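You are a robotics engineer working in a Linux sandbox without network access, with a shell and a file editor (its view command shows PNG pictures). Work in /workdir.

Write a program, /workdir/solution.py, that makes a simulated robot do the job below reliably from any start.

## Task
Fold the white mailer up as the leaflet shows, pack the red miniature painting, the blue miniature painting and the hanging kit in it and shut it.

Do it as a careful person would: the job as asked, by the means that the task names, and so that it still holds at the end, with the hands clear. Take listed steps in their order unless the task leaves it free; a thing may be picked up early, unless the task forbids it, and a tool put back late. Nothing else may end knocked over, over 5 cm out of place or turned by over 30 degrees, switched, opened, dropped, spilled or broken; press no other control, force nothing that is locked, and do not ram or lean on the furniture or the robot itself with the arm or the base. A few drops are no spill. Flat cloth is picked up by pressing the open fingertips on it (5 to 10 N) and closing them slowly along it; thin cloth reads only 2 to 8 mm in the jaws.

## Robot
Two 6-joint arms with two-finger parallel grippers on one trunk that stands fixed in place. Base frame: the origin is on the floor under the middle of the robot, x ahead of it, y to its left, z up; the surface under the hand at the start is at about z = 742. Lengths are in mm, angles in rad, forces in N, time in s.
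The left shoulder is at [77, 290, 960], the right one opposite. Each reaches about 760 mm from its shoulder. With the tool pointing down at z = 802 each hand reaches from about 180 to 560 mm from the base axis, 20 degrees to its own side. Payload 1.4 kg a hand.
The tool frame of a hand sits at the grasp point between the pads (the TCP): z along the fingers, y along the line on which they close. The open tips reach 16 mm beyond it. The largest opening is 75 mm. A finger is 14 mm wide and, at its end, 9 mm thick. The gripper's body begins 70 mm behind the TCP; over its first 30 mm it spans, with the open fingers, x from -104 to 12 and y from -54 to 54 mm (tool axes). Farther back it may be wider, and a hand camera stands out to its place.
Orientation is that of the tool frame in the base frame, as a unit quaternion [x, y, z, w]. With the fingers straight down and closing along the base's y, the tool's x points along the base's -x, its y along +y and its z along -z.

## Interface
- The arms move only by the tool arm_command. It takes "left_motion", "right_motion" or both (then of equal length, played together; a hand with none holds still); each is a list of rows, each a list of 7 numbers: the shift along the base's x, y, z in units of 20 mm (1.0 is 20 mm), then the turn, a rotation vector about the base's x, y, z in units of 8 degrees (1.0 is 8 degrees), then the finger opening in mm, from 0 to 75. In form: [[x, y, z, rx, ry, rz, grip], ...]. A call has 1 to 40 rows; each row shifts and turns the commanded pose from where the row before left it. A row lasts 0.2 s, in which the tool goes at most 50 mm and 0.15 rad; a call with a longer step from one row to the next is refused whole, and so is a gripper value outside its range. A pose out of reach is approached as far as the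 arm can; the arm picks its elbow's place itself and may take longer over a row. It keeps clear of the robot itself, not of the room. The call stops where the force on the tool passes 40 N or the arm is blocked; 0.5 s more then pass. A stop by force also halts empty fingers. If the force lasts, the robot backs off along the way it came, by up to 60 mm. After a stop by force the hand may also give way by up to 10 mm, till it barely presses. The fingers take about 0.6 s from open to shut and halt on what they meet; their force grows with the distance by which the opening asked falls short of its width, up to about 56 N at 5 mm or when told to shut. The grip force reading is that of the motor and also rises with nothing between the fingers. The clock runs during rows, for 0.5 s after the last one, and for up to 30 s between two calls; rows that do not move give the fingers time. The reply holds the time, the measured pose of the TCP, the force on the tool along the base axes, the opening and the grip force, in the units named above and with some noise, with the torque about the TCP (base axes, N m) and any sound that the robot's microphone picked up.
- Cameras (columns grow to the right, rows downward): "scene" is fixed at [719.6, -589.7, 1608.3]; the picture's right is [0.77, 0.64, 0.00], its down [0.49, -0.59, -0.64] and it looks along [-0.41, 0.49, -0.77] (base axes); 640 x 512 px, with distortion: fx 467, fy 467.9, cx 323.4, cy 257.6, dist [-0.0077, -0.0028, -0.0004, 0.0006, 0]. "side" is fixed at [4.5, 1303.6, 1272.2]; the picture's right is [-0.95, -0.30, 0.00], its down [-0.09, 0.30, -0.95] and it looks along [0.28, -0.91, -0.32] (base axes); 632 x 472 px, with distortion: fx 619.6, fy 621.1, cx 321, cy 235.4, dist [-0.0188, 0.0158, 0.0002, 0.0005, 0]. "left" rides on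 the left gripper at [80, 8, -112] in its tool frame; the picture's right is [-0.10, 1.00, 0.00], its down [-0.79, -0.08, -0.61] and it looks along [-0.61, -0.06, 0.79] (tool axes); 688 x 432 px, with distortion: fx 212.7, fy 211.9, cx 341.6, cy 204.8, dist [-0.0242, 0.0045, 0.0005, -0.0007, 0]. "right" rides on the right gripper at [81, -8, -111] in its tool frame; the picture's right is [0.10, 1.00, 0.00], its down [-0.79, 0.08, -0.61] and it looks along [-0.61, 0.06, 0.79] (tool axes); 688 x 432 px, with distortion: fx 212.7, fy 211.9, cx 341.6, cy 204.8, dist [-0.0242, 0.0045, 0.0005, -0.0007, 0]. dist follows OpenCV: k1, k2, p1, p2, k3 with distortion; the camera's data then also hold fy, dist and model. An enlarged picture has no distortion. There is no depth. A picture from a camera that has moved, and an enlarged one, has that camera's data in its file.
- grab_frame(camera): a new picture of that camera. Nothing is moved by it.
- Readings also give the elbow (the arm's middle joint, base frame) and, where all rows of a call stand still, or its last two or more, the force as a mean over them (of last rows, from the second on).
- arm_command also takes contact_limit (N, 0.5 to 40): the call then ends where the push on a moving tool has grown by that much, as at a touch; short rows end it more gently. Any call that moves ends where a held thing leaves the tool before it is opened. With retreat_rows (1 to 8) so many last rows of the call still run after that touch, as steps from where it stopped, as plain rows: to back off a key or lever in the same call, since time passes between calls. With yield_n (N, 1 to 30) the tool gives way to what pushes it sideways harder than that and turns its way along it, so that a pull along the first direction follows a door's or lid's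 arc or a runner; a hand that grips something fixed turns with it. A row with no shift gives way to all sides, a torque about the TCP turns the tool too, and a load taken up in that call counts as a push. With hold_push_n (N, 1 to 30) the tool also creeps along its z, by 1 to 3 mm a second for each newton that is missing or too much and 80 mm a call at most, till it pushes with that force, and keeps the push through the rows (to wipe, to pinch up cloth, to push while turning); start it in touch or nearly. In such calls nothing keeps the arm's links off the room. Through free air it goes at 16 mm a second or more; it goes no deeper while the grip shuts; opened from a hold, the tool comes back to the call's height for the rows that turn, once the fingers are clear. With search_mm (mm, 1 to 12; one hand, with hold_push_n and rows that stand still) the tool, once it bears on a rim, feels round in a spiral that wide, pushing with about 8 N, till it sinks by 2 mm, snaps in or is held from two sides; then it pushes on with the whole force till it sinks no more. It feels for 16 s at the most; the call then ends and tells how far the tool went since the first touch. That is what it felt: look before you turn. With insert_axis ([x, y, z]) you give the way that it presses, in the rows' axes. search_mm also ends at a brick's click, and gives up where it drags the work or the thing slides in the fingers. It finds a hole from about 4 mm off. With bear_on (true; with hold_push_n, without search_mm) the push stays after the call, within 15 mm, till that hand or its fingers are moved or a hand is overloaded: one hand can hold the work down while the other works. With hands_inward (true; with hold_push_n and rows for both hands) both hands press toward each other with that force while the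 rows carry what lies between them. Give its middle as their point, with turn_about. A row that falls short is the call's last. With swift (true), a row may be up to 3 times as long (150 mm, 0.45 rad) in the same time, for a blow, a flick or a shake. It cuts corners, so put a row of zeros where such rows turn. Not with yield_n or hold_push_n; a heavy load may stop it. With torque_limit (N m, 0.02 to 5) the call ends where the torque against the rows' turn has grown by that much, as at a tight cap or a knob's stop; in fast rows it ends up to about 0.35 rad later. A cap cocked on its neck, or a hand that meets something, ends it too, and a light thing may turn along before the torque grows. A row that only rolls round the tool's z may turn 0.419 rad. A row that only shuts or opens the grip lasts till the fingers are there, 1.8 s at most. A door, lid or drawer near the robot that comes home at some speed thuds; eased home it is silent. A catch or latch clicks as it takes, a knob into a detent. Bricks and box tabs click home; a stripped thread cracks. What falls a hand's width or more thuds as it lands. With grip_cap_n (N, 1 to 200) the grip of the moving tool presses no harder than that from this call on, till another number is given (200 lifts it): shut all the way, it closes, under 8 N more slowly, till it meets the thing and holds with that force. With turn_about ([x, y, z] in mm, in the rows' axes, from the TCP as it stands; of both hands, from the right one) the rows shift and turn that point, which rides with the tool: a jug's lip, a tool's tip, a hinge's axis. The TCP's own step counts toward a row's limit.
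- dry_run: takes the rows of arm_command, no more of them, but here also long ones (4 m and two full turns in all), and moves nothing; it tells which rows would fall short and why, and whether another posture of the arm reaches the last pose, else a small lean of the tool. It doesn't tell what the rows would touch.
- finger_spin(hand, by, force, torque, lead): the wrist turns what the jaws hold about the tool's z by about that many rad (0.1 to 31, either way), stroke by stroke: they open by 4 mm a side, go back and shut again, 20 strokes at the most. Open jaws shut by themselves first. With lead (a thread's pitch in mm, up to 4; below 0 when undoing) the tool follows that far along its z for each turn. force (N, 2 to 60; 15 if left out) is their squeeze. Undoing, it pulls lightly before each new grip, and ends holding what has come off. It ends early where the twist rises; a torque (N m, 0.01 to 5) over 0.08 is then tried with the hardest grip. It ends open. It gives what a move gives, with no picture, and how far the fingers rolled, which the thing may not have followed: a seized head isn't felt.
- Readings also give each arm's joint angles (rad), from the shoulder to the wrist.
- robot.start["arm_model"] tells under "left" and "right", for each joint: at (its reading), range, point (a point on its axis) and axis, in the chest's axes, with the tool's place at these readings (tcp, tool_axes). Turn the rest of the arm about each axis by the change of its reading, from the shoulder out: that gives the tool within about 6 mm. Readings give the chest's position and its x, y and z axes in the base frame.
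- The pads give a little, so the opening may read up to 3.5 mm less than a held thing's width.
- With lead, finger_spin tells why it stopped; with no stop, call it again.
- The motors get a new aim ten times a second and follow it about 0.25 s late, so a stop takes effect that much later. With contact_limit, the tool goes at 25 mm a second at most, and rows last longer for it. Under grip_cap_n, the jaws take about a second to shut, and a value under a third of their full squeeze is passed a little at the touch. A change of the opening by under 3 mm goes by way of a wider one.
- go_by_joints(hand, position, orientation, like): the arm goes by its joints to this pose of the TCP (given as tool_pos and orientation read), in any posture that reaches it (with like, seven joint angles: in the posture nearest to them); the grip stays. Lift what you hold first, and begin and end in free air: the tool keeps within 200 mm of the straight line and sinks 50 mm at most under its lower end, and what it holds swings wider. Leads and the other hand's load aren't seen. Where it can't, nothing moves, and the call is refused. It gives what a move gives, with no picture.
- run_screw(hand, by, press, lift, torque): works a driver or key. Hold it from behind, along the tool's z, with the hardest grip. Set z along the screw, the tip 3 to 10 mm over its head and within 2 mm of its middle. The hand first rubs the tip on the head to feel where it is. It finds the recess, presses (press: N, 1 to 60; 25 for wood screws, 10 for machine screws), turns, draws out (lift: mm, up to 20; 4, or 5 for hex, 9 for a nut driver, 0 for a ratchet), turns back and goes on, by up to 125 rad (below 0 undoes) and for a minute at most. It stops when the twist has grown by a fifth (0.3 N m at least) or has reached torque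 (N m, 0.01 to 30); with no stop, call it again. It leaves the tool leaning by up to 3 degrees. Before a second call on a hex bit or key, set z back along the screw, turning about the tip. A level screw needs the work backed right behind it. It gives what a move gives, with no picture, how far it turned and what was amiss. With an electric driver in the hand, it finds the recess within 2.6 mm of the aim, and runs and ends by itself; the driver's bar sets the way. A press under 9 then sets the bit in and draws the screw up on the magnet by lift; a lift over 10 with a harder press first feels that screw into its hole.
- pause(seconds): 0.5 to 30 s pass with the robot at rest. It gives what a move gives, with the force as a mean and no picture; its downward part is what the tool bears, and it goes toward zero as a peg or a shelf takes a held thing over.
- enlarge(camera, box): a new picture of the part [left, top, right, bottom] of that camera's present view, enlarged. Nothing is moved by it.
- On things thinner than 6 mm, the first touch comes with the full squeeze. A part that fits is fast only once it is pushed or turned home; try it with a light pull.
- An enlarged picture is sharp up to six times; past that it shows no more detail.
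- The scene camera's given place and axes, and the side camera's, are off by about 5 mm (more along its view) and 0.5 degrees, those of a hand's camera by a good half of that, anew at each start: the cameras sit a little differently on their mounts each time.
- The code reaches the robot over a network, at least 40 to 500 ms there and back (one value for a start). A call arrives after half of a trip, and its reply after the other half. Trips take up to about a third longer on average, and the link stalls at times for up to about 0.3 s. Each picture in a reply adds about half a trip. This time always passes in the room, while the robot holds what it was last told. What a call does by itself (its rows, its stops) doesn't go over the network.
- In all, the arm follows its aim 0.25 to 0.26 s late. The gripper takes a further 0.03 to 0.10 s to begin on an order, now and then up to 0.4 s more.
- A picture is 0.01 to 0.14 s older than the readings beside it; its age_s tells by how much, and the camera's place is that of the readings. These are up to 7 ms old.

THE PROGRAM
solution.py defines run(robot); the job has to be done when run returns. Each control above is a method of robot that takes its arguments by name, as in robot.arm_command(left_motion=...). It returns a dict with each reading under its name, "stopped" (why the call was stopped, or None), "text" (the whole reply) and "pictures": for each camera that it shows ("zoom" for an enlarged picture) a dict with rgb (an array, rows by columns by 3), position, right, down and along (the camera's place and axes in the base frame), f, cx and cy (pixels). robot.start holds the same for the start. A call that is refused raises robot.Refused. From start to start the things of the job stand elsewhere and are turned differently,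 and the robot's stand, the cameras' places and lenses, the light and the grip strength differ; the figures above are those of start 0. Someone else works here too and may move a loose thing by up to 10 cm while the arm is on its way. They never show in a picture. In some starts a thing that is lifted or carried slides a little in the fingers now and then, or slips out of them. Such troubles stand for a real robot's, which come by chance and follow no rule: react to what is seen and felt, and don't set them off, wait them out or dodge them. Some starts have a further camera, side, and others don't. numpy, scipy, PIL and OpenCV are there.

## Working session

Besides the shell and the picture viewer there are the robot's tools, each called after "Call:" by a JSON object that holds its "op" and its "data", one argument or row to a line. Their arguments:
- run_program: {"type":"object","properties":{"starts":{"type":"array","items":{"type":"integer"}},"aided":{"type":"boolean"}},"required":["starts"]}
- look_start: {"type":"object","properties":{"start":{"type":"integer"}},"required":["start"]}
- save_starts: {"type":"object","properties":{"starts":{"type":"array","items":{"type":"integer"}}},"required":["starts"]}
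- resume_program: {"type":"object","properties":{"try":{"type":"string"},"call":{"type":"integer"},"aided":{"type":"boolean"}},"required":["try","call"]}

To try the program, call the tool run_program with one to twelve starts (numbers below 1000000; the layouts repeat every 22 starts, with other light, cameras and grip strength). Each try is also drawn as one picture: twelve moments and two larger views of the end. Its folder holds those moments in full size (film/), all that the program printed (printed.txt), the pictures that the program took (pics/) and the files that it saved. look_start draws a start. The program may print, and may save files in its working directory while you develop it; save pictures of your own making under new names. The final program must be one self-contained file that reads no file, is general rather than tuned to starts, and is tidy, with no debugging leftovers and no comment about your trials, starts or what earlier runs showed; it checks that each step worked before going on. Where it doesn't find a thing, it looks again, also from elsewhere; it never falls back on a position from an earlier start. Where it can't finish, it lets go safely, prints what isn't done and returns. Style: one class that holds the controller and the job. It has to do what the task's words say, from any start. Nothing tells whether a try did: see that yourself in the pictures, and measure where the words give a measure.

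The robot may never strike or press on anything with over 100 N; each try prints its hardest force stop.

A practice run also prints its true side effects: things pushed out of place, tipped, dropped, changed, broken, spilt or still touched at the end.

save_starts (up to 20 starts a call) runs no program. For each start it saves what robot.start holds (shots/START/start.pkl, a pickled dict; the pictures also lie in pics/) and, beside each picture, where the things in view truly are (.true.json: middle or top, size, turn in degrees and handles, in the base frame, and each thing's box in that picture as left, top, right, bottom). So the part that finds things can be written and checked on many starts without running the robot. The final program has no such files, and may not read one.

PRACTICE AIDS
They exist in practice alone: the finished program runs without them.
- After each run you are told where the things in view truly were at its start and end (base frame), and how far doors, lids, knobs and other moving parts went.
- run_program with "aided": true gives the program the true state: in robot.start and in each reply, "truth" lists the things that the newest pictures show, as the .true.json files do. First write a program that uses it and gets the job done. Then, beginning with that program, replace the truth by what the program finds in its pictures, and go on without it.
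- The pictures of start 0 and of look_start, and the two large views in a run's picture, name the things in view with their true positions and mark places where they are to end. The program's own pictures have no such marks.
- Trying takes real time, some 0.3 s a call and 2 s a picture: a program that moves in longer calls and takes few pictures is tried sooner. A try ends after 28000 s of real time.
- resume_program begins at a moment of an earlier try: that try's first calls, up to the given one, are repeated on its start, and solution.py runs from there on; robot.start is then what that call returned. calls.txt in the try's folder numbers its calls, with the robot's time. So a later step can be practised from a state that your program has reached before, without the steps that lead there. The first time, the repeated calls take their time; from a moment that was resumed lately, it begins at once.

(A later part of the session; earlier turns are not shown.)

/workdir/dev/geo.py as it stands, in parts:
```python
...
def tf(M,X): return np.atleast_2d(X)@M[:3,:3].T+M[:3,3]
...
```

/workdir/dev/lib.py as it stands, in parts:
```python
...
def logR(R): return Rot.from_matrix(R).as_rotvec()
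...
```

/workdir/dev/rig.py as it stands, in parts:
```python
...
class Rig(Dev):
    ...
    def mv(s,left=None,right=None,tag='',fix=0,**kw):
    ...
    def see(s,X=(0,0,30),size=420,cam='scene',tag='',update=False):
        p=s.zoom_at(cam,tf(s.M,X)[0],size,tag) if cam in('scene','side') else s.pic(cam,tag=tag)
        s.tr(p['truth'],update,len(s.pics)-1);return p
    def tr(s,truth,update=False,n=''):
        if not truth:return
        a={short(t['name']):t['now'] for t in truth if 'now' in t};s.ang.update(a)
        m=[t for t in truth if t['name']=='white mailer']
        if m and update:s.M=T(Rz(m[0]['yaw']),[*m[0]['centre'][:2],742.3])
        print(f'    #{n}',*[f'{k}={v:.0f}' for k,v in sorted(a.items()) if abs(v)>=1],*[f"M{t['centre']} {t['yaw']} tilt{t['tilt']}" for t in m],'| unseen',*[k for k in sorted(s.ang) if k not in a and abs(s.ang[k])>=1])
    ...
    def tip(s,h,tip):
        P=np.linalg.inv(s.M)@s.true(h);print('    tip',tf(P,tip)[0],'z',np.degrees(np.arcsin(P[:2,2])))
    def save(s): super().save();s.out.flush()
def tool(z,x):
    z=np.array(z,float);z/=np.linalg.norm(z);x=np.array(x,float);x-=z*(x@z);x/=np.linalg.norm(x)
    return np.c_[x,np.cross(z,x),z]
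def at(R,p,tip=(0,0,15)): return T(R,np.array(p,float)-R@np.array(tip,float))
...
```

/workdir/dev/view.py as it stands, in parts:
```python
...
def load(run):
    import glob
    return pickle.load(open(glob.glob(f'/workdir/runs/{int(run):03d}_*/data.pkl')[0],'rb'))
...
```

Call:
{"op": "run_program", "data": {
  "starts": [33],
  "aided": true
}}

```text
start 33: the program ran to its end; ended at 2 s after 7 calls; force stops 0; side effects: none; picture: runs/016_start33/film.png
truly, at the start (base frame, mm): white mailer middle [418.0, 12.0, 743.0], turned -104.0 degrees; red miniature painting middle [507.0, 312.0, 750.0], turned -134.0 degrees; white mailer inside top [422.0, 11.0, 745.0], turned -104.0 degrees; blue miniature painting middle [572.0, 193.0, 750.0], turned -17.0 degrees; hanging kit middle [402.0, -290.0, 750.0], turned 173.0 degrees; white mailer right front ear middle [301.0, -78.0, 743.0], turned to -0.0 degrees (shut 90.0, open 0.0); white mailer right outer wall middle [387.0, -114.0, 743.0], turned to -0.0 degrees (shut 90.0, open 0.0); white mailer right wall top middle [377.0, -153.0, 743.0], turned to 0.0 degrees (shut 90.0, open 0.0); white mailer front wall middle [328.0, 34.0, 743.0], turned to 0.0 degrees (shut 90.0, open 0.0); white mailer right inner wall middle [368.0, -191.0, 743.0], turned to 0.0 degrees (shut 90.0, open 0.0); white mailer right back ear middle [479.0, -122.0, 743.0], turned to 0.0 degrees (shut 90.0, open 0.0); white mailer back wall middle [508.0, -11.0, 743.0], turned to -0.0 degrees (shut 90.0, open 0.0); white mailer left front ear middle [356.0, 146.0, 743.0], turned to -0.0 degrees (shut 90.0, open 0.0); white mailer left outer wall middle [449.0, 138.0, 743.0], turned to -0.0 degrees (shut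 90.0, open 0.0); white mailer right lid wing middle [570.0, -138.0, 743.0], turned to 0.0 degrees (shut 90.0, open 0.0); white mailer left back ear middle [534.0, 102.0, 743.0], turned to 0.0 degrees (shut 90.0, open 0.0)
truly, at the end (base frame, mm): white mailer middle [418.0, 12.0, 743.0], turned -104.0 degrees; red miniature painting middle [507.0, 312.0, 750.0], turned -134.0 degrees; white mailer inside top [422.0, 11.0, 745.0], turned -104.0 degrees; blue miniature painting middle [572.0, 193.0, 750.0], turned -17.0 degrees; hanging kit middle [402.0, -290.0, 750.0], turned 173.0 degrees; white mailer right front ear middle [301.0, -78.0, 743.0], turned to -0.0 degrees (shut 90.0, open 0.0); white mailer right outer wall middle [387.0, -114.0, 743.0], turned to -0.0 degrees (shut 90.0, open 0.0); white mailer right wall top middle [377.0, -153.0, 743.0], turned to 0.0 degrees (shut 90.0, open 0.0); white mailer front wall middle [328.0, 34.0, 743.0], turned to 0.0 degrees (shut 90.0, open 0.0); white mailer right inner wall middle [368.0, -191.0, 743.0], turned to 0.0 degrees (shut 90.0, open 0.0); white mailer right back ear middle [479.0, -122.0, 743.0], turned to 0.0 degrees (shut 90.0, open 0.0); white mailer back wall middle [508.0, -11.0, 743.0], turned to -0.0 degrees (shut 90.0, open 0.0); white mailer left front ear middle [356.0, 146.0, 743.0], turned to -0.0 degrees (shut 90.0, open 0.0); white mailer left outer wall middle [449.0, 138.0, 743.0], turned to -0.0 degrees (shut 90.0, open 0.0); white mailer right lid wing middle [570.0, -138.0, 743.0], turned to 0.0 degrees (shut 90.0, open 0.0); white mailer left back ear middle [534.0, 102.0, 743.0], turned to 0.0 degrees (shut 90.0, open 0.0)
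truly, parts that move: white mailer right front ear turns from 90 (shut) to 0 (open) degrees: -0 at the start, -0 to -0 on the way, -0 at the end; white mailer right outer wall turns from 90 (shut) to 0 (open) degrees: -0 at the start, -0 to -0 on the way, -0 at the end; white mailer right wall top turns from 90 (shut) to 0 (open) degrees: 0 at the start, 0 to 0 on the way, 0 at the end; white mailer front wall turns from 90 (shut) to 0 (open) degrees: 0 at the start, 0 to 0 on the way, 0 at the end; white mailer right inner wall turns from 90 (shut) to 0 (open) degrees: 0 at the start, 0 to 0 on the way, 0 at the end; white mailer right back ear turns from 90 (shut) to 0 (open) degrees: 0 at the start, 0 to 0 on the way, 0 at the end; white mailer back wall turns from 90 (shut) to 0 (open) degrees: -0 at the start, -0 to -0 on the way, -0 at the end; white mailer left front ear turns from 90 (shut) to 0 (open) degrees: -0 at the start, -0 to -0 on the way, -0 at the end
```

```bash
cd /workdir; ./v all 2 640 | cut -c1-900
```

```text
/workdir/runs/016_start33
    # M[418.0, 12.0, 743.0] -104.0 tilt0 | unseen
0.31384730339050293 {'stopped': None, 'text': 'every row is in reach', 'every row is in reach': '', 'truth': [{'name': 'white mailer', 'centre': [418.0, 12.0, 743.0], 'size': [186.0, 113.0, 3.0], 'yaw': -104.0, 'tilt': 0, 'foot_top_z': [742.0, 745.0]}, {'name': 'red miniature painting', 'centre': [507.0, 312.0, 750.0], 'size': [75.0, 52.0, 16.0], 'yaw': -134.0, 'tilt': 0, 'foot_top_z': [742.0, 758.0]}, {'name': 'white mailer inside', 'top': [422.0, 11.0, 745.0], 'size': [142.0, 86.0], 'yaw': -104.0}, {'name': 'blue miniature painting', 'centre': [572.0, 193.0, 750.0], 'size': [75.0, 52.0, 16.0], 'yaw': -17.0, 'tilt': 0, 'foot_top_z': [742.0, 758.0]}, {'name': 'hanging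 kit', 'centre': [402.0, -290.0, 750.0], 'size': [70.0, 44.0, 16.0], 'yaw': 173.0, 'tilt': 0, 'foot_top_z': [742.0, 758.0]}, {'name': 'white mailer right front ear', 'centre': [301.0, -78.0, 743.0], 'handles': [[300.0, -98.0
0.3999638557434082 {'stopped': None, 'text': 'right hand would fall short: row 6, 7, 8, 9, 10, 11, 12, 13, 14 (row 6: joint 4 at its end (1 is at the shoulder); short by 11.0 mm and 0.0 rad; no clear posture reaches the last pose from here; it does with the tool turned by [0.524, 0.0, 0.0] rad about the base axes)', 'right hand would fall short': 'row 6, 7, 8, 9, 10, 11, 12, 13, 14 (row 6: joint 4 at its end (1 is at the shoulder); short by 11.0 mm and 0.0 rad; no clear posture reaches the last pose from here; it does with the tool turned by [0.524, 0.0, 0.0] rad about the base axes)', 'truth': [{'name': 'white mailer', 'centre': [418.0, 12.0, 743.0], 'size': [186.0, 113.0, 3.0], 'yaw': -104.0, 'tilt': 0, 'foot_top_z': [742.0, 745.0]}, {'name': 'red miniature painting', 'centre': [507.0, 312.0, 750.0], 'size': [75.0, 52.0, 16.0], 'yaw': -134.0, 'tilt': 0, 'foot_top_z': [742.0, 758.0]}, {
0.39550232887268066 {'stopped': None, 'text': 'right hand would fall short: row 1, 2 (row 1: joint 4 at its end (1 is at the shoulder); short by 169.0 mm and 0.0 rad; another posture of the arm reaches the last pose)', 'right hand would fall short': 'row 1, 2 (row 1: joint 4 at its end (1 is at the shoulder); short by 169.0 mm and 0.0 rad; another posture of the arm reaches the last pose)', 'truth': [{'name': 'white mailer', 'centre': [418.0, 12.0, 743.0], 'size': [186.0, 113.0, 3.0], 'yaw': -104.0, 'tilt': 0, 'foot_top_z': [742.0, 745.0]}, {'name': 'red miniature painting', 'centre': [507.0, 312.0, 750.0], 'size': [75.0, 52.0, 16.0], 'yaw': -134.0, 'tilt': 0, 'foot_top_z':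 [742.0, 758.0]}, {'name': 'white mailer inside', 'top': [422.0, 11.0, 745.0], 'size': [142.0, 86.0], 'yaw': -104.0}, {'name': 'blue miniature painting', 'centre': [572.0, 193.0, 750.0], 'size': [75.0, 52.0, 16.0], 'ya
0.3320472240447998 {'stopped': None, 'text': 'every row is in reach', 'every row is in reach': '', 'truth': [{'name': 'white mailer', 'centre': [418.0, 12.0, 743.0], 'size': [186.0, 113.0, 3.0], 'yaw': -104.0, 'tilt': 0, 'foot_top_z': [742.0, 745.0]}, {'name': 'red miniature painting', 'centre': [507.0, 312.0, 750.0], 'size': [75.0, 52.0, 16.0], 'yaw': -134.0, 'tilt': 0, 'foot_top_z': [742.0, 758.0]}, {'name': 'white mailer inside', 'top': [422.0, 11.0, 745.0], 'size': [142.0, 86.0], 'yaw': -104.0}, {'name': 'blue miniature painting', 'centre': [572.0, 193.0, 750.0], 'size': [75.0, 52.0, 16.0], 'yaw': -17.0, 'tilt': 0, 'foot_top_z': [742.0, 758.0]}, {'name': 'hanging kit', 'centre': [402.0, -290.0, 750.0], 'size': [70.0, 44.0, 16.0], 'yaw': 173.0, 'tilt': 0, 'foot_top_z': [742.0, 758.0]}, {'name': 'white mailer right front ear', 'centre': [301.0, -78.0, 743.0], 'handles': [[300.0, -98.0,
0.33482980728149414 {'stopped': None, 'text': 'every row is in reach', 'every row is in reach': '', 'truth': [{'name': 'white mailer', 'centre': [418.0, 12.0, 743.0], 'size': [186.0, 113.0, 3.0], 'yaw': -104.0, 'tilt': 0, 'foot_top_z': [742.0, 745.0]}, {'name': 'red miniature painting', 'centre': [507.0, 312.0, 750.0], 'size': [75.0, 52.0, 16.0], 'yaw': -134.0, 'tilt': 0, 'foot_top_z': [742.0, 758.0]}, {'name': 'white mailer inside', 'top': [422.0, 11.0, 745.0], 'size': [142.0, 86.0], 'yaw': -104.0}, {'name': 'blue miniature painting', 'centre': [572.0, 193.0, 750.0], 'size': [75.0, 52.0, 16.0], 'yaw': -17.0, 'tilt': 0, 'foot_top_z': [742.0, 758.0]}, {'name': 'hanging kit',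 'centre': [402.0, -290.0, 750.0], 'size': [70.0, 44.0, 16.0], 'yaw': 173.0, 'tilt': 0, 'foot_top_z': [742.0, 758.0]}, {'name': 'white mailer right front ear', 'centre': [301.0, -78.0, 743.0], 'handles': [[300.0, -98.0
```

View /tmp/v.png

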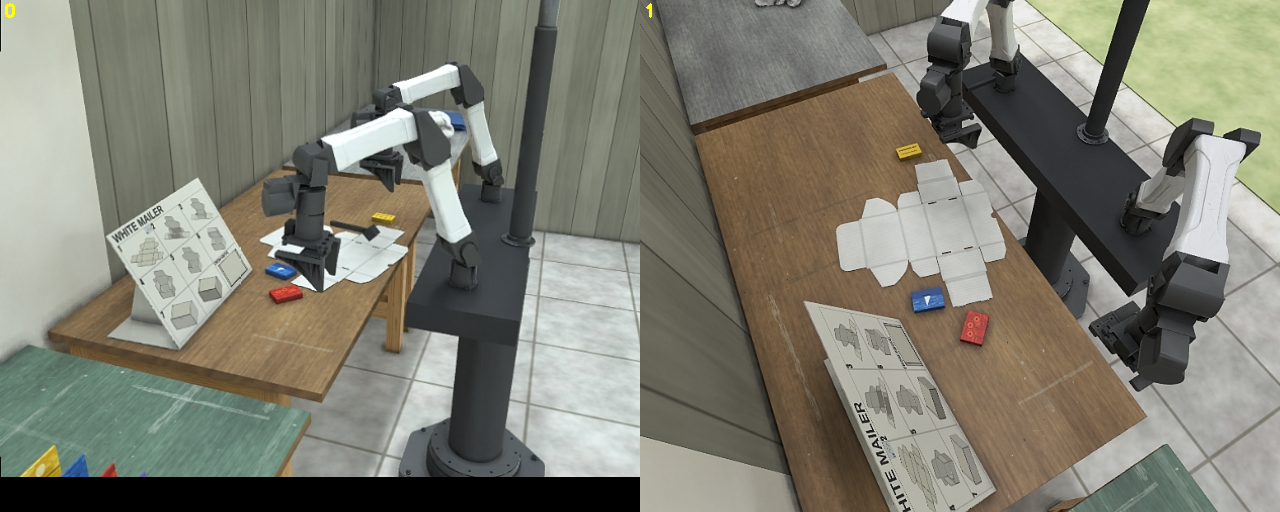

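```bash
cd /workdir; cat > solution.py <<'E'
import sys,re; sys.path.insert(0,'/workdir/dev')
from rig import *
def run(robot):
    d=Rig(robot,None,33); rs=np.random.RandomState(1);out=[]
    def rnd(h,xr,tilt):
        s=1 if h=='left' else -1
        while 1:
            a=rs.uniform(0,2*np.pi);t=np.radians(rs.uniform(0,tilt));b=rs.uniform(0,2*np.pi)
            R=tool([np.sin(t)*np.cos(a),np.sin(t)*np.sin(a),-np.cos(t)],[np.cos(b),np.sin(b),0])
            G=at(R,[rs.uniform(*xr),s*rs.uniform(-60,60),rs.uniform(745,830)])
            if d.arm[h].ik(G,d.q[h],60)[1]<1:return G
    def row(A,B,g):
        return [*((B[:3,3]-A[:3,3])/20),*(np.degrees(logR(B[:3,:3]@A[:3,:3].T))/8),g]
    def mid(A,B,t): return T(rv(t*logR(B[:3,:3]@A[:3,:3].T))@A[:3,:3],A[:3,3]+t*(B[:3,3]-A[:3,3]))
    for k in range(520):
        two=k>=120;P={};g={}
        for h in(('left','right') if two else('right',)):
            s=1 if h=='left' else -1
            while 1:
                G=rnd(h,(300,450) if two else(150,220),55);A=G.copy();A[:3,3]+=[0,s*170,0] if two else[190,0,0]
                if d.arm[h].ik(A,d.q[h],60)[1]<1:break
            P[h]=[d.cmd[h],mid(d.cmd[h],A,.5)]+[mid(A,G,t) for t in np.linspace(0,1,39)];g[h]=float(rs.choice([0,75]))
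        try:r=robot.dry_run(**{h+'_motion':[row(a,b,g[h]) for a,b in zip(P[h],P[h][1:])] for h in P})
        except robot.Refused as e: print(e);continue
        out.append((P,g,r['text']))
    pickle.dump(out,open('/workdir/dev/dry.pkl','wb'));d.out.flush()
E
```

```text
(no output)
```

Call:
{"op": "run_program", "data": {
  "starts": [33]
}}

```text
start 33: the program ran to its end; ended at 198 s after 520 calls; force stops 0; side effects: none; picture: runs/017_start33/film.png
truly, at the start (base frame, mm): white mailer middle [418.0, 12.0, 743.0], turned -104.0 degrees; red miniature painting middle [507.0, 312.0, 750.0], turned -134.0 degrees; white mailer inside top [422.0, 11.0, 745.0], turned -104.0 degrees; blue miniature painting middle [572.0, 193.0, 750.0], turned -17.0 degrees; hanging kit middle [402.0, -290.0, 750.0], turned 173.0 degrees; white mailer right front ear middle [301.0, -78.0, 743.0], turned to -0.0 degrees (shut 90.0, open 0.0); white mailer right outer wall middle [387.0, -114.0, 743.0], turned to -0.0 degrees (shut 90.0, open 0.0); white mailer right wall top middle [377.0, -153.0, 743.0], turned to 0.0 degrees (shut 90.0, open 0.0); white mailer front wall middle [328.0, 34.0, 743.0], turned to 0.0 degrees (shut 90.0, open 0.0); white mailer right inner wall middle [368.0, -191.0, 743.0], turned to 0.0 degrees (shut 90.0, open 0.0); white mailer right back ear middle [479.0, -122.0, 743.0], turned to 0.0 degrees (shut 90.0, open 0.0); white mailer back wall middle [508.0, -11.0, 743.0], turned to -0.0 degrees (shut 90.0, open 0.0); white mailer left front ear middle [356.0, 146.0, 743.0], turned to -0.0 degrees (shut 90.0, open 0.0); white mailer left outer wall middle [449.0, 138.0, 743.0], turned to -0.0 degrees (shut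 90.0, open 0.0); white mailer right lid wing middle [570.0, -138.0, 743.0], turned to 0.0 degrees (shut 90.0, open 0.0); white mailer left back ear middle [534.0, 102.0, 743.0], turned to 0.0 degrees (shut 90.0, open 0.0)
truly, at the end (base frame, mm): white mailer middle [418.0, 12.0, 743.0], turned -104.0 degrees; red miniature painting middle [507.0, 312.0, 750.0], turned -134.0 degrees; white mailer inside top [422.0, 11.0, 745.0], turned -104.0 degrees; blue miniature painting middle [572.0, 193.0, 750.0], turned -17.0 degrees; hanging kit middle [402.0, -290.0, 750.0], turned 173.0 degrees; white mailer right front ear middle [301.0, -78.0, 743.0], turned to -0.0 degrees (shut 90.0, open 0.0); white mailer right outer wall middle [387.0, -114.0, 743.0], turned to -0.0 degrees (shut 90.0, open 0.0); white mailer right wall top middle [377.0, -153.0, 743.0], turned to 0.0 degrees (shut 90.0, open 0.0); white mailer front wall middle [328.0, 34.0, 743.0], turned to 0.0 degrees (shut 90.0, open 0.0); white mailer right inner wall middle [368.0, -191.0, 743.0], turned to 0.0 degrees (shut 90.0, open 0.0); white mailer right back ear middle [479.0, -122.0, 743.0], turned to 0.0 degrees (shut 90.0, open 0.0); white mailer back wall middle [508.0, -11.0, 743.0], turned to -0.0 degrees (shut 90.0, open 0.0); white mailer left front ear middle [356.0, 146.0, 743.0], turned to -0.0 degrees (shut 90.0, open 0.0); white mailer left outer wall middle [449.0, 138.0, 743.0], turned to -0.0 degrees (shut 90.0, open 0.0); white mailer right lid wing middle [570.0, -138.0, 743.0], turned to 0.0 degrees (shut 90.0, open 0.0); white mailer left back ear middle [534.0, 102.0, 743.0], turned to 0.0 degrees (shut 90.0, open 0.0)
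truly, parts that move: white mailer right front ear turns from 90 (shut) to 0 (open) degrees: -0 at the start, -0 to -0 on the way, -0 at the end; white mailer right outer wall turns from 90 (shut) to 0 (open) degrees: -0 at the start, -0 to -0 on the way, -0 at the end; white mailer right wall top turns from 90 (shut) to 0 (open) degrees: 0 at the start, 0 to 0 on the way, 0 at the end; white mailer front wall turns from 90 (shut) to 0 (open) degrees: 0 at the start, 0 to 0 on the way, 0 at the end; white mailer right inner wall turns from 90 (shut) to 0 (open) degrees: 0 at the start, 0 to 0 on the way, 0 at the end; white mailer right back ear turns from 90 (shut) to 0 (open) degrees: 0 at the start, 0 to 0 on the way, 0 at the end; white mailer back wall turns from 90 (shut) to 0 (open) degrees: -0 at the start, -0 to -0 on the way, -0 at the end; white mailer left front ear turns from 90 (shut) to 0 (open) degrees: -0 at the start, -0 to -0 on the way, -0 at the end
```

```bash
cd /workdir; python3 - <<'E'
import pickle,re,collections
D=pickle.load(open('dev/dry.pkl','rb'));print(len(D))
c=collections.Counter()
for P,g,t in D:
    m=re.search(r'\(row (\d+): ([^;]*);',t)
    c[(len(P),m.group(2)[:40] if m else t[:30], int(m.group(1))>2 if m else 0)]+=1
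for k,v in sorted(c.items()):print(k,v)
print(D[130][2][:600]);print(D[131][2][:600])
E
```

```text
520
(1, 'every row is in reach', 0) 18
(1, 'joint 4 at its end (1 is at the shoulder', False) 1
(1, "the arm would meet the robot's body", True) 101
(2, 'every row is in reach', 0) 309
(2, 'the arm would meet the other arm', False) 4
(2, 'the arm would meet the other arm', True) 81
(2, "the arm would meet the robot's body", False) 6
right hand would fall short: row 2, 3, 4, 5, 6, 7, 8, 9, 10, 11, 12, 13, 14, 15, 16, 17, 18, 19, 20, 21, 22, 23, 24, 25, 26, 27, 28, 29, 30, 31, 32, 33, 34, 35, 36, 37, 38, 39, 40 (row 2: the arm would meet the robot's body; short by 9.0 mm and 0.035 rad; no clear posture reaches the last pose from here; it does with the tool turned by [-0.192, 0.122, -0.122] rad about the base axes)
every row is in reach
```

```bash
cd /workdir; cat > dev/col.py <<'E'
from rig import *
import itertools
def boxpts(lo,hi,s=14):
    g=[np.linspace(a,b,max(2,int((b-a)/s)+2)) for a,b in zip(lo,hi)]
    P=np.array(list(itertools.product(*g)));on=((P==lo)|(P==hi)).any(1);return P[on]
def finger(w,s=6):
    out=[]
    for z in np.r_[16,np.arange(12,-67,-s)]:
        x0=np.interp(-z,[-16,15,37,49,66],[-6,-35,-59,-98,-98]);t=np.interp(-z,[-16,55],[8.4,21])
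        for x in np.linspace(x0,6,max(2,int((6-x0)/s)+2)):
            out+=[(x,w/2,z),(x,w/2+t,z),(x,-w/2,z),(x,-w/2-t,z)]
    return np.array(out)
BODY=boxpts([-104,-54,-100],[12,54,-70]);CAM=boxpts([73,-20,-137],[103,20,-107])
def parts(A,q,w):
    M,J,P=A.fk(q,True)
    seg=lambda a,b:a+np.linspace(0,1,12)[:,None]*(b-a)
    ax=J[3:].T
    return dict(fin=(tf(M,finger(w,10)),0),body=(tf(M,BODY),0),cam=(tf(M,CAM),0),cyl=(tf(M,seg(np.array([-44,0,-110.]),np.array([-44,0,-200.]))),32),
      brk=(tf(M,seg(np.array([-20,0,-150.]),np.array([80,0,-135.]))),10),
      w5=(seg(P[4]-ax[4]*20,P[4]+ax[4]*0),32),w4=(seg(P[3]-ax[3]*20,P[3]+ax[3]*20),35),fore=(seg(P[2],P[3]),30))
from scipy.spatial.distance import cdist
def gap(a,b):
    return min((cdist(p,q).min()-r-s,i,j) for i,(p,r) in a.items() for j,(q,s) in b.items())
def slab(a,lo=(-110,-400,840),hi=(150,400,893)):
    return min((np.linalg.norm(np.maximum(0,np.maximum(np.array(lo)-p,p-np.array(hi))),axis=1).min()-r,i) for i,(p,r) in a.items() if i!='fore')
if __name__=='__main__':
    import re,collections
    st=pickle.load(open('/workdir/shots/33/start.pkl','rb'));np.set_printoptions(precision=0)
    A={h:Arm(st['arm_model'][h],np.array(st['chest position'])) for h in('left','right')}
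    D=pickle.load(open('dry.pkl','rb'));S=[];res=collections.defaultdict(list);free=[]
    for P,g,t in D:
        m=[int(x) for x in re.findall(r'\(row (\d+):',t)];k=min(m) if m else 40
        if k<=2 or 'joint' in t:continue
        Q={h:parts(A[h],A[h].ik(P[h][k],st[h+'_joint angles'],60)[0],g[h]) for h in P}
        if len(P)==1: S.append((Q['right'],bool(m)))
        elif 'body' not in t:
            d,i,j=gap(Q['left'],Q['right'])
            if m:res[tuple(sorted((i,j)))].append(d)
            else:free.append((round(d),i,j))
    for k,v in res.items():print(k,np.sort(v))
    print(sorted(free)[:40])
    r=least_squares(lambda x:[slab(q,(-110,-400,x[0]),(x[1],400,x[2]))[0]-15 for q,m in S if m],[840,150,893],loss='soft_l1',f_scale=3);print(r.x)
    res=collections.defaultdict(list)
    for q,m in S:
        d,i=slab(q,(-110,-400,r.x[0]),(r.x[1],400,r.x[2]));res[i,m].append(d)
    for k,v in res.items():print(k,np.sort(v))
E
cd dev; python3 col.py
```

```text
('body', 'w5') [ 1.  2.  6.  7.  9. 12. 12. 14. 15. 15.]
('body', 'body') [ 1.  1.  1.  2.  2.  2.  3.  3.  4.  4.  6.  6. 11. 18. 26.]
('body', 'fin') [ 2.  2.  2.  3.  3. 15.]
('body', 'cam') [2. 4. 5.]
('cyl', 'fin') [-13.  -4.  -1.  -0.   0.   1.]
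('w5', 'w5') [11. 25.]
('cam', 'cyl') [-27. -15. -14. -14. -10.  -6.   2.   6.]
('brk', 'brk') [-13. -13. -12.]
('body', 'cyl') [-8. -2.  4.]
('w4', 'w5') [16.]
('brk', 'cam') [-8. -6. -5.  1.]
('fin', 'fin') [1. 3. 7.]
('cam', 'w4') [-4.]
('cyl', 'w4') [9.]
('fin', 'w5') [25.]
('brk', 'w5') [-6. -3.]
('cyl', 'w5') [43.]
('cam', 'w5') [-22. -22.  -3.   2.  20.]
('body', 'brk') [-8. -7. -6. -5.]
('w4', 'w4') [27.]
[(-69, 'w4', 'w4'), (-67, 'w4', 'w4'), (-65, 'w4', 'w4'), (-64, 'w4', 'w4'), (-62, 'cyl', 'cyl'), (-61, 'cyl', 'w5'), (-61, 'w4', 'fore'), (-59, 'cyl', 'cyl'), (-59, 'w4', 'fore'), (-58, 'cyl', 'cyl'), (-58, 'w4', 'w4'), (-57, 'cyl', 'cyl'), (-57, 'cyl', 'w4'), (-57, 'fore', 'w4'), (-57, 'w5', 'w5'), (-56, 'w4', 'fore'), (-56, 'w4', 'w4'), (-55, 'cyl', 'cyl'), (-55, 'cyl', 'w5'), (-53, 'fore', 'fore'), (-53, 'fore', 'fore'), (-52, 'cyl', 'w5'), (-52, 'fore', 'fore'), (-52, 'fore', 'w4'), (-52, 'w5', 'w5'), (-51, 'fore', 'cyl'), (-51, 'fore', 'cyl'), (-51, 'fore', 'fore'), (-51, 'w4', 'fore'), (-51, 'w5', 'w5'), (-50, 'fore', 'fore'), (-50, 'w4', 'fore'), (-48, 'cyl', 'w5'), (-48, 'cyl', 'w5'), (-48, 'fore', 'fore'), (-47, 'fore', 'fore'), (-47, 'fore', 'fore'), (-47, 'fore', 'w5'), (-46, 'cyl', 'cyl'), (-46, 'fore', 'fore')]
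[840. 145. 873.]
('body', True) [ 0.  0.  0.  2.  2.  4.  5.  5.  8.  9. 11. 11. 11. 11. 11. 12. 12. 13. 13. 14. 14. 14. 15. 16. 16. 17. 17. 18. 18. 19. 20. 21. 24. 24. 25. 26. 27. 29. 32.
 35. 36. 37.]
('cam', False) [ 0.  0.  2.  4. 20. 21. 25. 30. 42. 43. 47. 62.]
('fin', True) [ 3.  6.  7. 11. 13. 13. 14. 14. 16. 16. 16. 17. 18. 19. 20. 20. 20. 22. 25. 26. 26. 37. 40. 43. 47. 52.]
('cam', True) [ 0.  0.  0.  0.  0.  0.  0.  0.  2.  2.  2.  2.  2.  3.  4.  4.  5.  6.  7.  9. 10. 14. 15. 16. 16. 16. 18. 27.]
('w4', True) [-3.]
('body', False) [26. 27. 34.]
('fin', False) [37. 44. 64.]
('cyl', True) [4. 5.]
('brk', True) [15. 27.]
```

```bash
cd /workdir/dev; cat > t10.py <<'E'
from col import *
import re
st=pickle.load(open('/workdir/shots/33/start.pkl','rb'));np.set_printoptions(precision=0)
A={h:Arm(st['arm_model'][h],np.array(st['chest position'])) for h in('left','right')}
D=pickle.load(open('dry.pkl','rb'));n=0
pp=lambda h,G,g:parts(A[h],A[h].ik(G,st[h+'_joint angles'],60)[0],g)
for P,g,t in D:
    if 'other arm' in t:
        m=re.findall(r'(left|right) hand would fall short: row ([\d, ]+)\(',t)
        h,rows=m[0];rows=[int(x) for x in rows.split(',')];k=rows[0];o='left' if h=='right' else 'right'
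        a=pp(h,P[h][k],g[h])
        print(len(m),h,k,rows[-1],[ (round(x[0]),x[1],x[2]) for x in [gap(a,pp(o,P[o][j],g[o])) for j in(0,k,40)]]);n+=1
        if n>20:break
print(st['left_tool_pos'],st['right_tool_pos'])
E
python3 t10.py
```

```text
1 left 20 20 [(6, 'w4', 'body'), (14, 'w5', 'body'), (-40, 'w5', 'cyl')]
1 right 31 31 [(451, 'cam', 'fore'), (6, 'body', 'body'), (-2, 'body', 'cyl')]
1 right 29 29 [(434, 'w4', 'fore'), (3, 'fin', 'body'), (-32, 'w5', 'w4')]
1 left 33 33 [(89, 'w4', 'body'), (1, 'body', 'w5'), (-27, 'body', 'w5')]
1 left 26 26 [(43, 'w4', 'body'), (4, 'body', 'cam'), (-22, 'w5', 'w5')]
1 right 18 18 [(516, 'fin', 'fin'), (-4, 'fin', 'cyl'), (-28, 'cyl', 'cyl')]
1 left 38 38 [(-34, 'w4', 'body'), (-1, 'cyl', 'fin'), (-8, 'cyl', 'fin')]
1 left 20 20 [(71, 'w4', 'fin'), (6, 'body', 'body'), (-13, 'cyl', 'fin')]
1 left 25 25 [(-31, 'w5', 'fin'), (1, 'body', 'body'), (-34, 'w5', 'w5')]
1 left 13 13 [(52, 'w4', 'body'), (25, 'w5', 'w5'), (-60, 'cyl', 'w5')]
1 right 30 30 [(422, 'w4', 'fore'), (0, 'cyl', 'fin'), (-31, 'cyl', 'fin')]
1 left 15 15 [(39, 'w4', 'fin'), (26, 'body', 'body'), (-47, 'cyl', 'w5')]
1 left 28 28 [(-22, 'w4', 'body'), (-14, 'cyl', 'cam'), (-33, 'cyl', 'brk')]
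1 left 27 27 [(42, 'w4', 'body'), (12, 'body', 'w5'), (-21, 'cyl', 'w5')]
1 left 40 40 [(30, 'cam', 'fin'), (-13, 'brk', 'brk'), (-13, 'brk', 'brk')]
1 left 30 30 [(13, 'w4', 'body'), (-2, 'cyl', 'body'), (-28, 'cyl', 'body')]
1 left 29 29 [(68, 'cam', 'fin'), (16, 'w4', 'w5'), (-29, 'w4', 'w5')]
2 left 2 4 [(84, 'w5', 'fin'), (22, 'w5', 'w5'), (-53, 'w4', 'fore')]
1 left 18 18 [(13, 'cam', 'fin'), (-14, 'cam', 'cyl'), (-46, 'cyl', 'w5')]
1 left 33 33 [(17, 'w4', 'fin'), (-6, 'brk', 'cam'), (-18, 'w4', 'w5')]
1 right 39 39 [(420, 'w4', 'fore'), (-13, 'fin', 'cyl'), (-10, 'fin', 'cyl')]
[306.8, 550.6, 955.6] [321.5, -80.8, 954.7]
```

```bash
cd /workdir; cat > solution.py <<'E'
import sys; sys.path.insert(0,'/workdir/dev')
from rig import *
def run(robot):
    d=Rig(robot,None,33); d.tr(robot.start['truth'],True)
    try: job(d)
    finally: d.save()
def job(d):
    R0=tool([0,0,-1],[0,-1,0]); tip=tuple(R0.T@[37.5,0,-16])
    def P(a,r,t): return at(Ry(t)@R0,[93.5+r*np.cos(np.radians(a)),0,1+r*np.sin(np.radians(a))],tip)
    def rep(): d.tip('right',tip);d.see(cam='right')
    RL=tool([.3,0.05,-1],[0,-1,0])
    d.mv(left=(at(RL,[-40,0,25]),0),right=at(Ry(7)@R0,[252,0,20],tip),fix=1,tag='above')
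    d.mv(left=at(RL,[-40,0,-45]),right=at(Ry(7)@R0,[252,0,-4],tip),tag='hold',step=8);rep()
    d.mv(right=P(-2,128,7),tag='in',step=3);rep()
    d.mv(right=[P(a,128-a*.2,7+a) for a in range(0,36,5)],tag='arc',step=6);rep()
    d.mv(right=P(25,175,35),tag='off',step=10);rep()
    d.r.pause(seconds=5);rep()
    # single-hand pinch lift of the left inner wall
    d.mv(left=(at(RL,[-40,0,60]),75),tag='up')
    tipA=tuple(R0.T@[37.5,0,-16])
    def Q(t,z=-25): return at(Ry(t)@R0,[-172,0,z],tipA)
    def repl(): d.tip('left',tipA);d.see(cam='left')
    d.mv(left=Q(0,25),fix=1,tag='above');d.mv(left=Q(0),tag='down',step=6);repl()
    d.mv(left=(Q(0),0),tag='close',grip_cap_n=6);d.r.pause(seconds=1);repl()
    for t in (10,25,45,20,0):
        d.mv(left=(Q(t),0),tag=f't{t}',turn=.06);repl()
    d.mv(left=(Q(0),75),tag='open');d.mv(left=Q(0,100),tag='up');repl()
E
```

```text
(no output)
```

Call:
{"op": "run_program", "data": {
  "starts": [33],
  "aided": true
}}

```text
start 33: the program ran to its end; ended at 55 s after 33 calls; force stops 0; side effects: none; picture: runs/018_start33/film.png
truly, at the start (base frame, mm): white mailer middle [418.0, 12.0, 743.0], turned -104.0 degrees; red miniature painting middle [507.0, 312.0, 750.0], turned -134.0 degrees; white mailer inside top [422.0, 11.0, 745.0], turned -104.0 degrees; blue miniature painting middle [572.0, 193.0, 750.0], turned -17.0 degrees; hanging kit middle [402.0, -290.0, 750.0], turned 173.0 degrees; white mailer right front ear middle [301.0, -78.0, 743.0], turned to -0.0 degrees (shut 90.0, open 0.0); white mailer right outer wall middle [387.0, -114.0, 743.0], turned to -0.0 degrees (shut 90.0, open 0.0); white mailer right wall top middle [377.0, -153.0, 743.0], turned to 0.0 degrees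 (shut 90.0, open 0.0); white mailer front wall middle [328.0, 34.0, 743.0], turned to 0.0 degrees (shut 90.0, open 0.0); white mailer right inner wall middle [368.0, -191.0, 743.0], turned to 0.0 degrees (shut 90.0, open 0.0); white mailer right back ear middle [479.0, -122.0, 743.0], turned to 0.0 degrees (shut 90.0, open 0.0); white mailer back wall middle [508.0, -11.0, 743.0], turned to -0.0 degrees (shut 90.0, open 0.0); white mailer left front ear middle [356.0, 146.0, 743.0], turned to -0.0 degrees (shut 90.0, open 0.0); white mailer left outer wall middle [449.0, 138.0, 743.0], turned to -0.0 degrees (shut 90.0, open 0.0); white mailer right lid wing middle [570.0, -138.0, 743.0], turned to 0.0 degrees (shut 90.0, open 0.0); white mailer left back ear middle [534.0, 102.0, 743.0], turned to 0.0 degrees (shut 90.0, open 0.0)
truly, at the end (base frame, mm): white mailer middle [420.0, 27.0, 743.0], turned -105.0 degrees; red miniature painting middle [507.0, 312.0, 750.0], turned -134.0 degrees; white mailer inside top [424.0, 26.0, 745.0], turned -105.0 degrees; blue miniature painting middle [572.0, 193.0, 750.0], turned -17.0 degrees; hanging kit middle [402.0, -290.0, 750.0], turned 173.0 degrees; white mailer left wall top middle [463.0, 192.0, 744.0], turned to -0.1 degrees (shut 90.0, open 0.0); white mailer left inner wall middle [473.0, 230.0, 744.0], turned to 0.1 degrees (shut 90.0, open 0.0); white mailer right inner wall middle [368.0, -175.0, 744.0], turned to 0.0 degrees (shut 90.0, open 0.0); white mailer left outer wall middle [453.0, 153.0, 744.0], turned to 0.0 degrees (shut 90.0, open 0.0); white mailer right wall top middle [378.0, -137.0, 744.0], turned to -0.1 degrees (shut 90.0, open 0.0); white mailer right outer wall middle [388.0, -98.0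, 744.0], turned to 0.0 degrees (shut 90.0, open 0.0); white mailer left back ear middle [538.0, 116.0, 744.0], turned to 0.2 degrees (shut 90.0, open 0.0); white mailer left front ear middle [361.0, 162.0, 744.0], turned to 0.0 degrees (shut 90.0, open 0.0); white mailer right back ear middle [480.0, -107.0, 744.0], turned to 0.0 degrees (shut 90.0, open 0.0); white mailer right front ear middle [303.0, -61.0, 744.0], turned to 0.0 degrees (shut 90.0, open 0.0); white mailer left lid wing middle [626.0, 87.0, 744.0], turned to 0.1 degrees (shut 90.0, open 0.0)
truly, parts that move: white mailer right front ear turns from 90 (shut) to 0 (open) degrees: -0 at the start, -0 to -0 on the way, 0 at the end; white mailer right outer wall turns from 90 (shut) to 0 (open) degrees: -0 at the start, -0 to 0.2 on the way, 0 at the end; white mailer right wall top turns from 90 (shut) to 0 (open) degrees: 0 at the start, -0.2 to 0 on the way, -0.1 at the end; white mailer front wall turns from 90 (shut) to 0 (open) degrees: 0 at the start, 0 to 0.1 on the way, 0.1 at the end; white mailer right inner wall turns from 90 (shut) to 0 (open) degrees: 0 at the start, 0 to 0 on the way, 0 at the end; white mailer right back ear turns from 90 (shut) to 0 (open) degrees: 0 at the start, 0 to 0 on the way, 0 at the end; white mailer back wall turns from 90 (shut) to 0 (open) degrees: -0 at the start, -0 to -0 on the way, -0 at the end; white mailer left front ear turns from 90 (shut) to 0 (open) degrees: -0 at the start, -0 to -0 on the way, 0 at the end
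```

```bash
cd /workdir; ./v 1: 4 450
```

```text
/workdir/runs/018_start33
    # M[418.0, 12.0, 743.0] -104.0 tilt0 | unseen
[6.0] above l:[-44.5   0.1  41. ] e[-2.   1.5  3. ] F[-0.8 -0.1  0.4] w0.1 r:[216.8  -0.5  40.2] e[ 0.1 -0.7  0. ] F[ 0.  -1.8  0.1] w75.3  
[8.6] hold l:[-45.1   0.4  18.1] e[-1.2  1.2 48.7] F[-5.3 -8.2 19.1] w0.1 r:[216.    1.8  21.5] e[-0.7  1.8  5.1] F[-0.8  0.   3.8] w75.3  
    tip [251.4   2.    1.2] z [-6.8  0.2]
    #0 M[418.0, 12.0, 743.0] -104.0 tilt0 | unseen
[11.8] in r:[204.9  -1.   19. ] e[18.8 -1.1  2.6] F[ 6.2 -0.7  4.3] w75.3  
    tip [241.3  -1.1   0.6] z [-3.7 -0.2]
    #1 M[418.0, 12.0, 743.0] -104.0 tilt0 | unseen
[16.6] arc r:[175.   -1.1 104.1] e[-0.4 -1.2 -3.2] F[-0.5  2.4 -1.8] w75.3  
    tip [192.4  -1.4  67.2] z [-41.7  -0.5]
    #2 M[418.0, 12.0, 743.0] -104.0 tilt0 | unseen
[18.9] off r:[229.   -0.7 107.1] e[-1.6 -0.7 -2.5] F[-1.   1.1 -0.7] w75.3  
    tip [250.3  -1.1  72.3] z [-35.4  -0.4]
    #3 M[418.0, 12.0, 743.0] -104.0 tilt0 | unseen
    tip [250.3  -1.1  72.3] z [-35.4  -0.4]
    #4 M[418.0, 12.0, 743.0] -104.0 tilt0 | unseen
[26.9] up l:[-42.6  -2.6  72.3] e[ 1.7 -1.9 -2.2] F[-0.8 -1.6 -0.9] w74.8  
[30.0] above l:[-209.9   -0.4   40.8] e[-0.3 -1.2  2.7] F[ 0.5 -8.3  0.9] w74.8  
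[32.3] down l:[-209.2    1.3   18.9] e[ 0.   1.4 27.9] F[ 1.  -4.2 10. ] w74.8  
    tip [-171.7    1.5    3.1] z [0.2 0.4]
    #5 M[420.0, 20.0, 744.0] -105.0 tilt0 | unseen
[38.2] close l:[-210.1    7.5   19. ] e[-0.7  7.6 28. ] F[ 0.5 -0.6  9.8] w0.5  
    tip [-172.6    7.8    3. ] z [-0.1  1.2]
    #6 M[420.0, 20.0, 743.0] -105.0 tilt0 | unseen
[41.5] t10 l:[-207.2    7.2   20.2] e[-1.2  7.3 22.8] F[-0.4  0.5  7.4] w0.5  
    tip [-172.9    7.6   -1.9] z [-9.6  1.5]
    #7 M[420.0, 20.0, 744.0] -105.0 tilt0 | unseen
[43.6] t25 l:[-201.9    7.3   21.4] e[-2.7  7.2 16. ] F[-1.7 -0.5  4.3] w0.5  
    tip [-174.8    8.    -9.1] z [-25.3   1.7]
    #8 M[420.0, 20.0, 744.0] -105.0 tilt0 | unseen
[45.9] t45 l:[-192.1    4.2   21.2] e[-4.8  4.2  8.5] F[-1.7 -3.9  2.5] w0.5  
    tip [-177.6    4.8  -16.9] z [-46.    0.8]
    #9 M[419.0, 18.0, 744.0] -104.0 tilt0 | unseen
[48.5] t20 l:[-201.8    4.9   20.4] e[-0.   5.1 17.8] F[2.7 1.5 6.4] w0.5  
    tip [-172.6    4.9   -8.1] z [-21.2   0.9]
    #10 M[419.0, 18.0, 744.0] -104.0 tilt0 | unseen
[50.9] t0 l:[-208.     4.6   18.9] e[ 1.4  4.7 27.8] F[ 1.4 -7.8 11.2] w0.5  
    tip [-170.4    4.8    3. ] z [0.2 1.1]
    #11 M[419.0, 18.0, 744.0] -104.0 tilt0 | unseen
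[52.5] open l:[-194.9    8.2   20.9] e[14.5  8.3 29.4] F[ 3.2 -0.1 10.1] w74.1  
[54.4] up l:[-207.6   -0.8  111.2] e[ 2.  -0.9 -4.9] F[ 0.1  1.1 -0.9] w74.6  
    tip [-169.8   -0.6   95.8] z [ 0.9 -0.2]
    #12 M[420.0, 27.0, 743.0] -105.0 tilt0 | unseen
```

View /tmp/v.png

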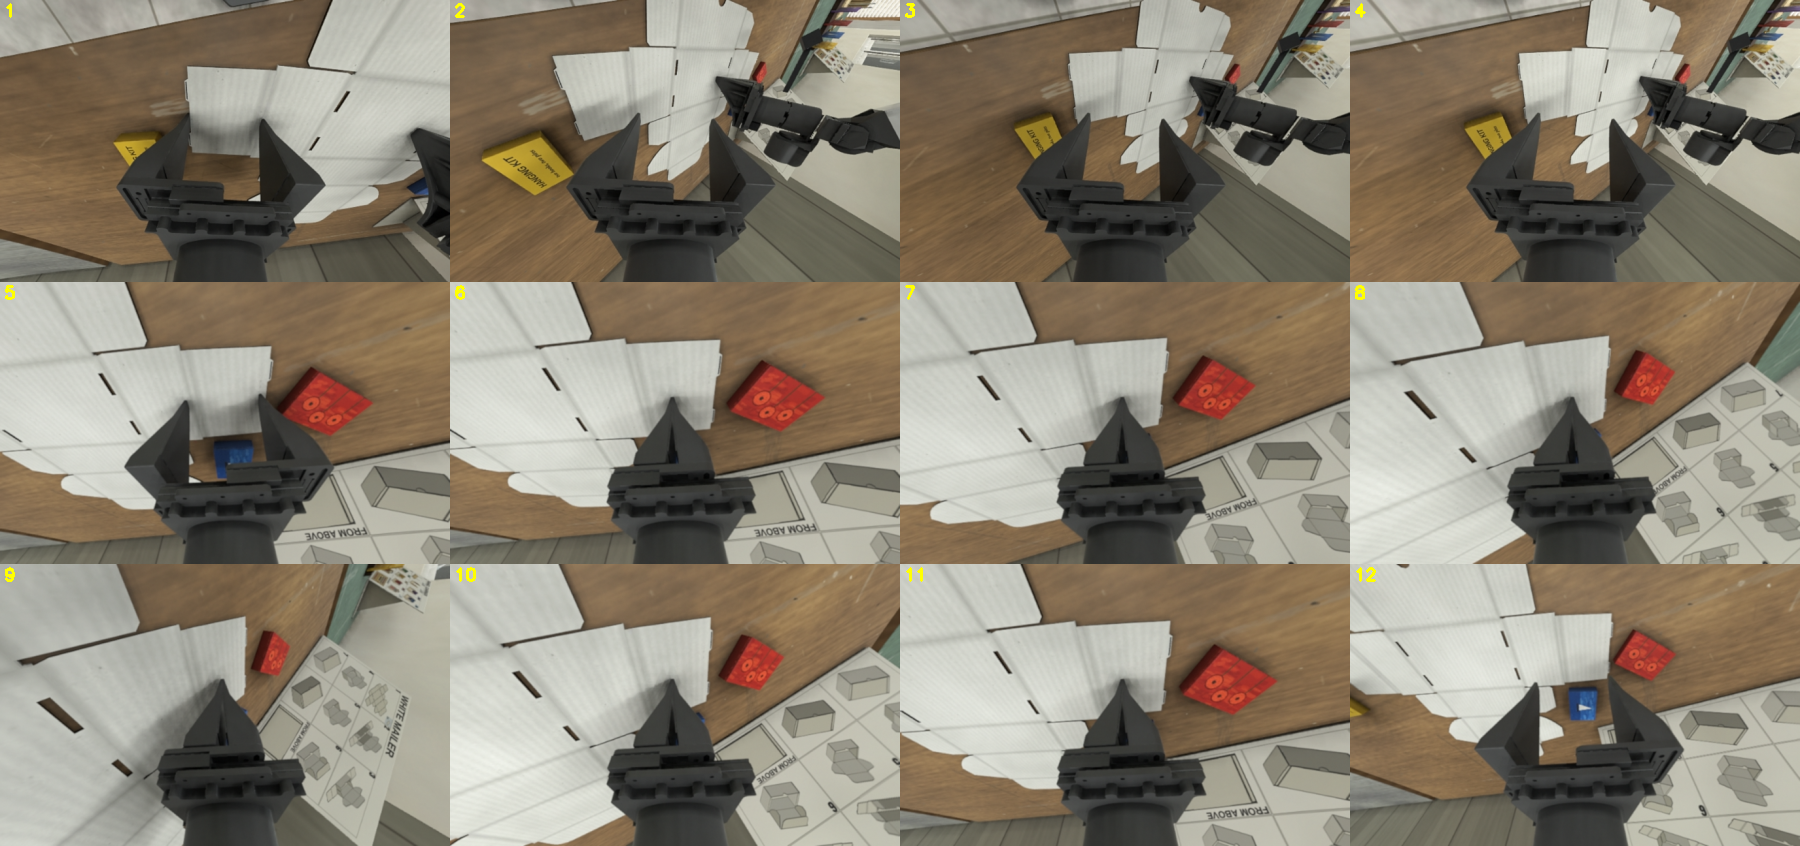

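```bash
cd /workdir; cat runs/011_start33/log.txt | cut -c1-200| head -24; ls runs/011_start33; sed -n 1,14p runs/011_start33/calls.txt | cut -c1-300; python3 - <<'E'
import sys;sys.path.insert(0,'dev')
from view import *
D=load(11);print([(i,p['cam'],p['tag'],p['rgb'].shape) for i,p in enumerate(D['pics'])])
E
```

```text
    # M[418.0, 12.0, 743.0] -104.0 tilt0 | unseen
[6.2] above l:[-25.4  -0.6  38.7] e[-2.5  2.2  2.2] F[-0.2  3.7 -0.4] w0.1 r:[215.    0.5  44.8] e[-0.3  0.7  1.9] F[-0.8 -0.3  1.1] w75.3  
[8.9] hold l:[-25.1   2.   17.4] e[ 1.6  2.  53.6] F[-6.5 -5.9 19.5] w0.1 r:[214.4   1.5  20.8] e[0.1 1.5 5.9] F[-0.8  0.1  3. ] w75.3  
[11.4] in r:[206.1   0.   18.2] e[17.8 -0.   4. ] F[ 6.7 -3.   3.4] w75.3  
    tip [[242.9   0.1   0.5]]
    #0 M[419.0, 9.0, 743.0] -104.0 tilt0 | unseen
[13.3] up1 r:[206.1  -0.   18.5] e[17.8 -0.  -1.7] F[4.9 0.4 0.9] w75.3  
    tip [[242.9   0.1   0.9]]
    #1 M[419.0, 9.0, 743.0] -104.0 tilt0 | unseen
[15.0] up5 r:[206.1  -0.2  19.4] e[17.7 -0.3 -4.8] F[ 3.2  2.6 -4. ] w75.3  
    tip [[242.9  -0.1   1.8]]
    #2 M[419.0, 9.0, 743.0] -104.0 tilt0 | unseen
[16.6] up9 r:[206.4  -0.1  21.8] e[18.  -0.2 -6.4] F[ 5.   0.1 -0.8] w75.3  
    tip [[243.2   0.    4.2]]
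    #3 row=1 M[419.0, 9.0, 743.0] -104.0 tilt0 | unseen
[18.5] up14 r:[206.1  -0.   27.6] e[17.7 -0.1 -5.6] F[ 3.2  0.7 -1.1] w75.3  
    tip [[242.9   0.1  10. ]]
    #4 row=2 rwt=1 M[420.0, 9.0, 743.0] -104.0 tilt0 | unseen
[20.8] up22 r:[205.2  -0.3  35.7] e[16.8 -0.3 -5.5] F[ 3.   1.4 -0.8] w75.3  
    tip [[242.   -0.   18.1]]
    #5 riw=3 row=4 rwt=3 M[420.0, 9.0, 743.0] -104.0 tilt0 | unseen
[23.6] arc r:[184.4  -1.5  62.5] e[ 5.  -1.5 -2. ] F[ 0.3  0.1 -1.1] w75.3  
    tip [[220.4  -1.4  43.4]]
    #6 M[420.0, 9.0, 743.0] -104.0 tilt0 | unseen
calls.txt
data.pkl
film
film.png
log.txt
pics
printed.txt
solution.py
1 5.3 s arm_command
2 6.2 s arm_command
3 8.9 s arm_command
4 11.4 s arm_command
5 11.7 s grab_frame
6 13.3 s arm_command
7 13.5 s grab_frame
8 15.0 s arm_command
9 15.2 s grab_frame
10 16.6 s arm_command
11 16.9 s grab_frame
12 18.5 s arm_command
13 18.7 s grab_frame
14 20.8 s arm_command
[(0, 'right', '', (432, 688, 3)), (1, 'right', '', (432, 688, 3)), (2, 'right', '', (432, 688, 3)), (3, 'right', '', (432, 688, 3)), (4, 'right', '', (432, 688, 3)), (5, 'right', '', (432, 688, 3)), (6, 'right', '', (432, 688, 3)), (7, 'right', '', (432, 688, 3)), (8, 'right', '', (432, 688, 3))]
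```

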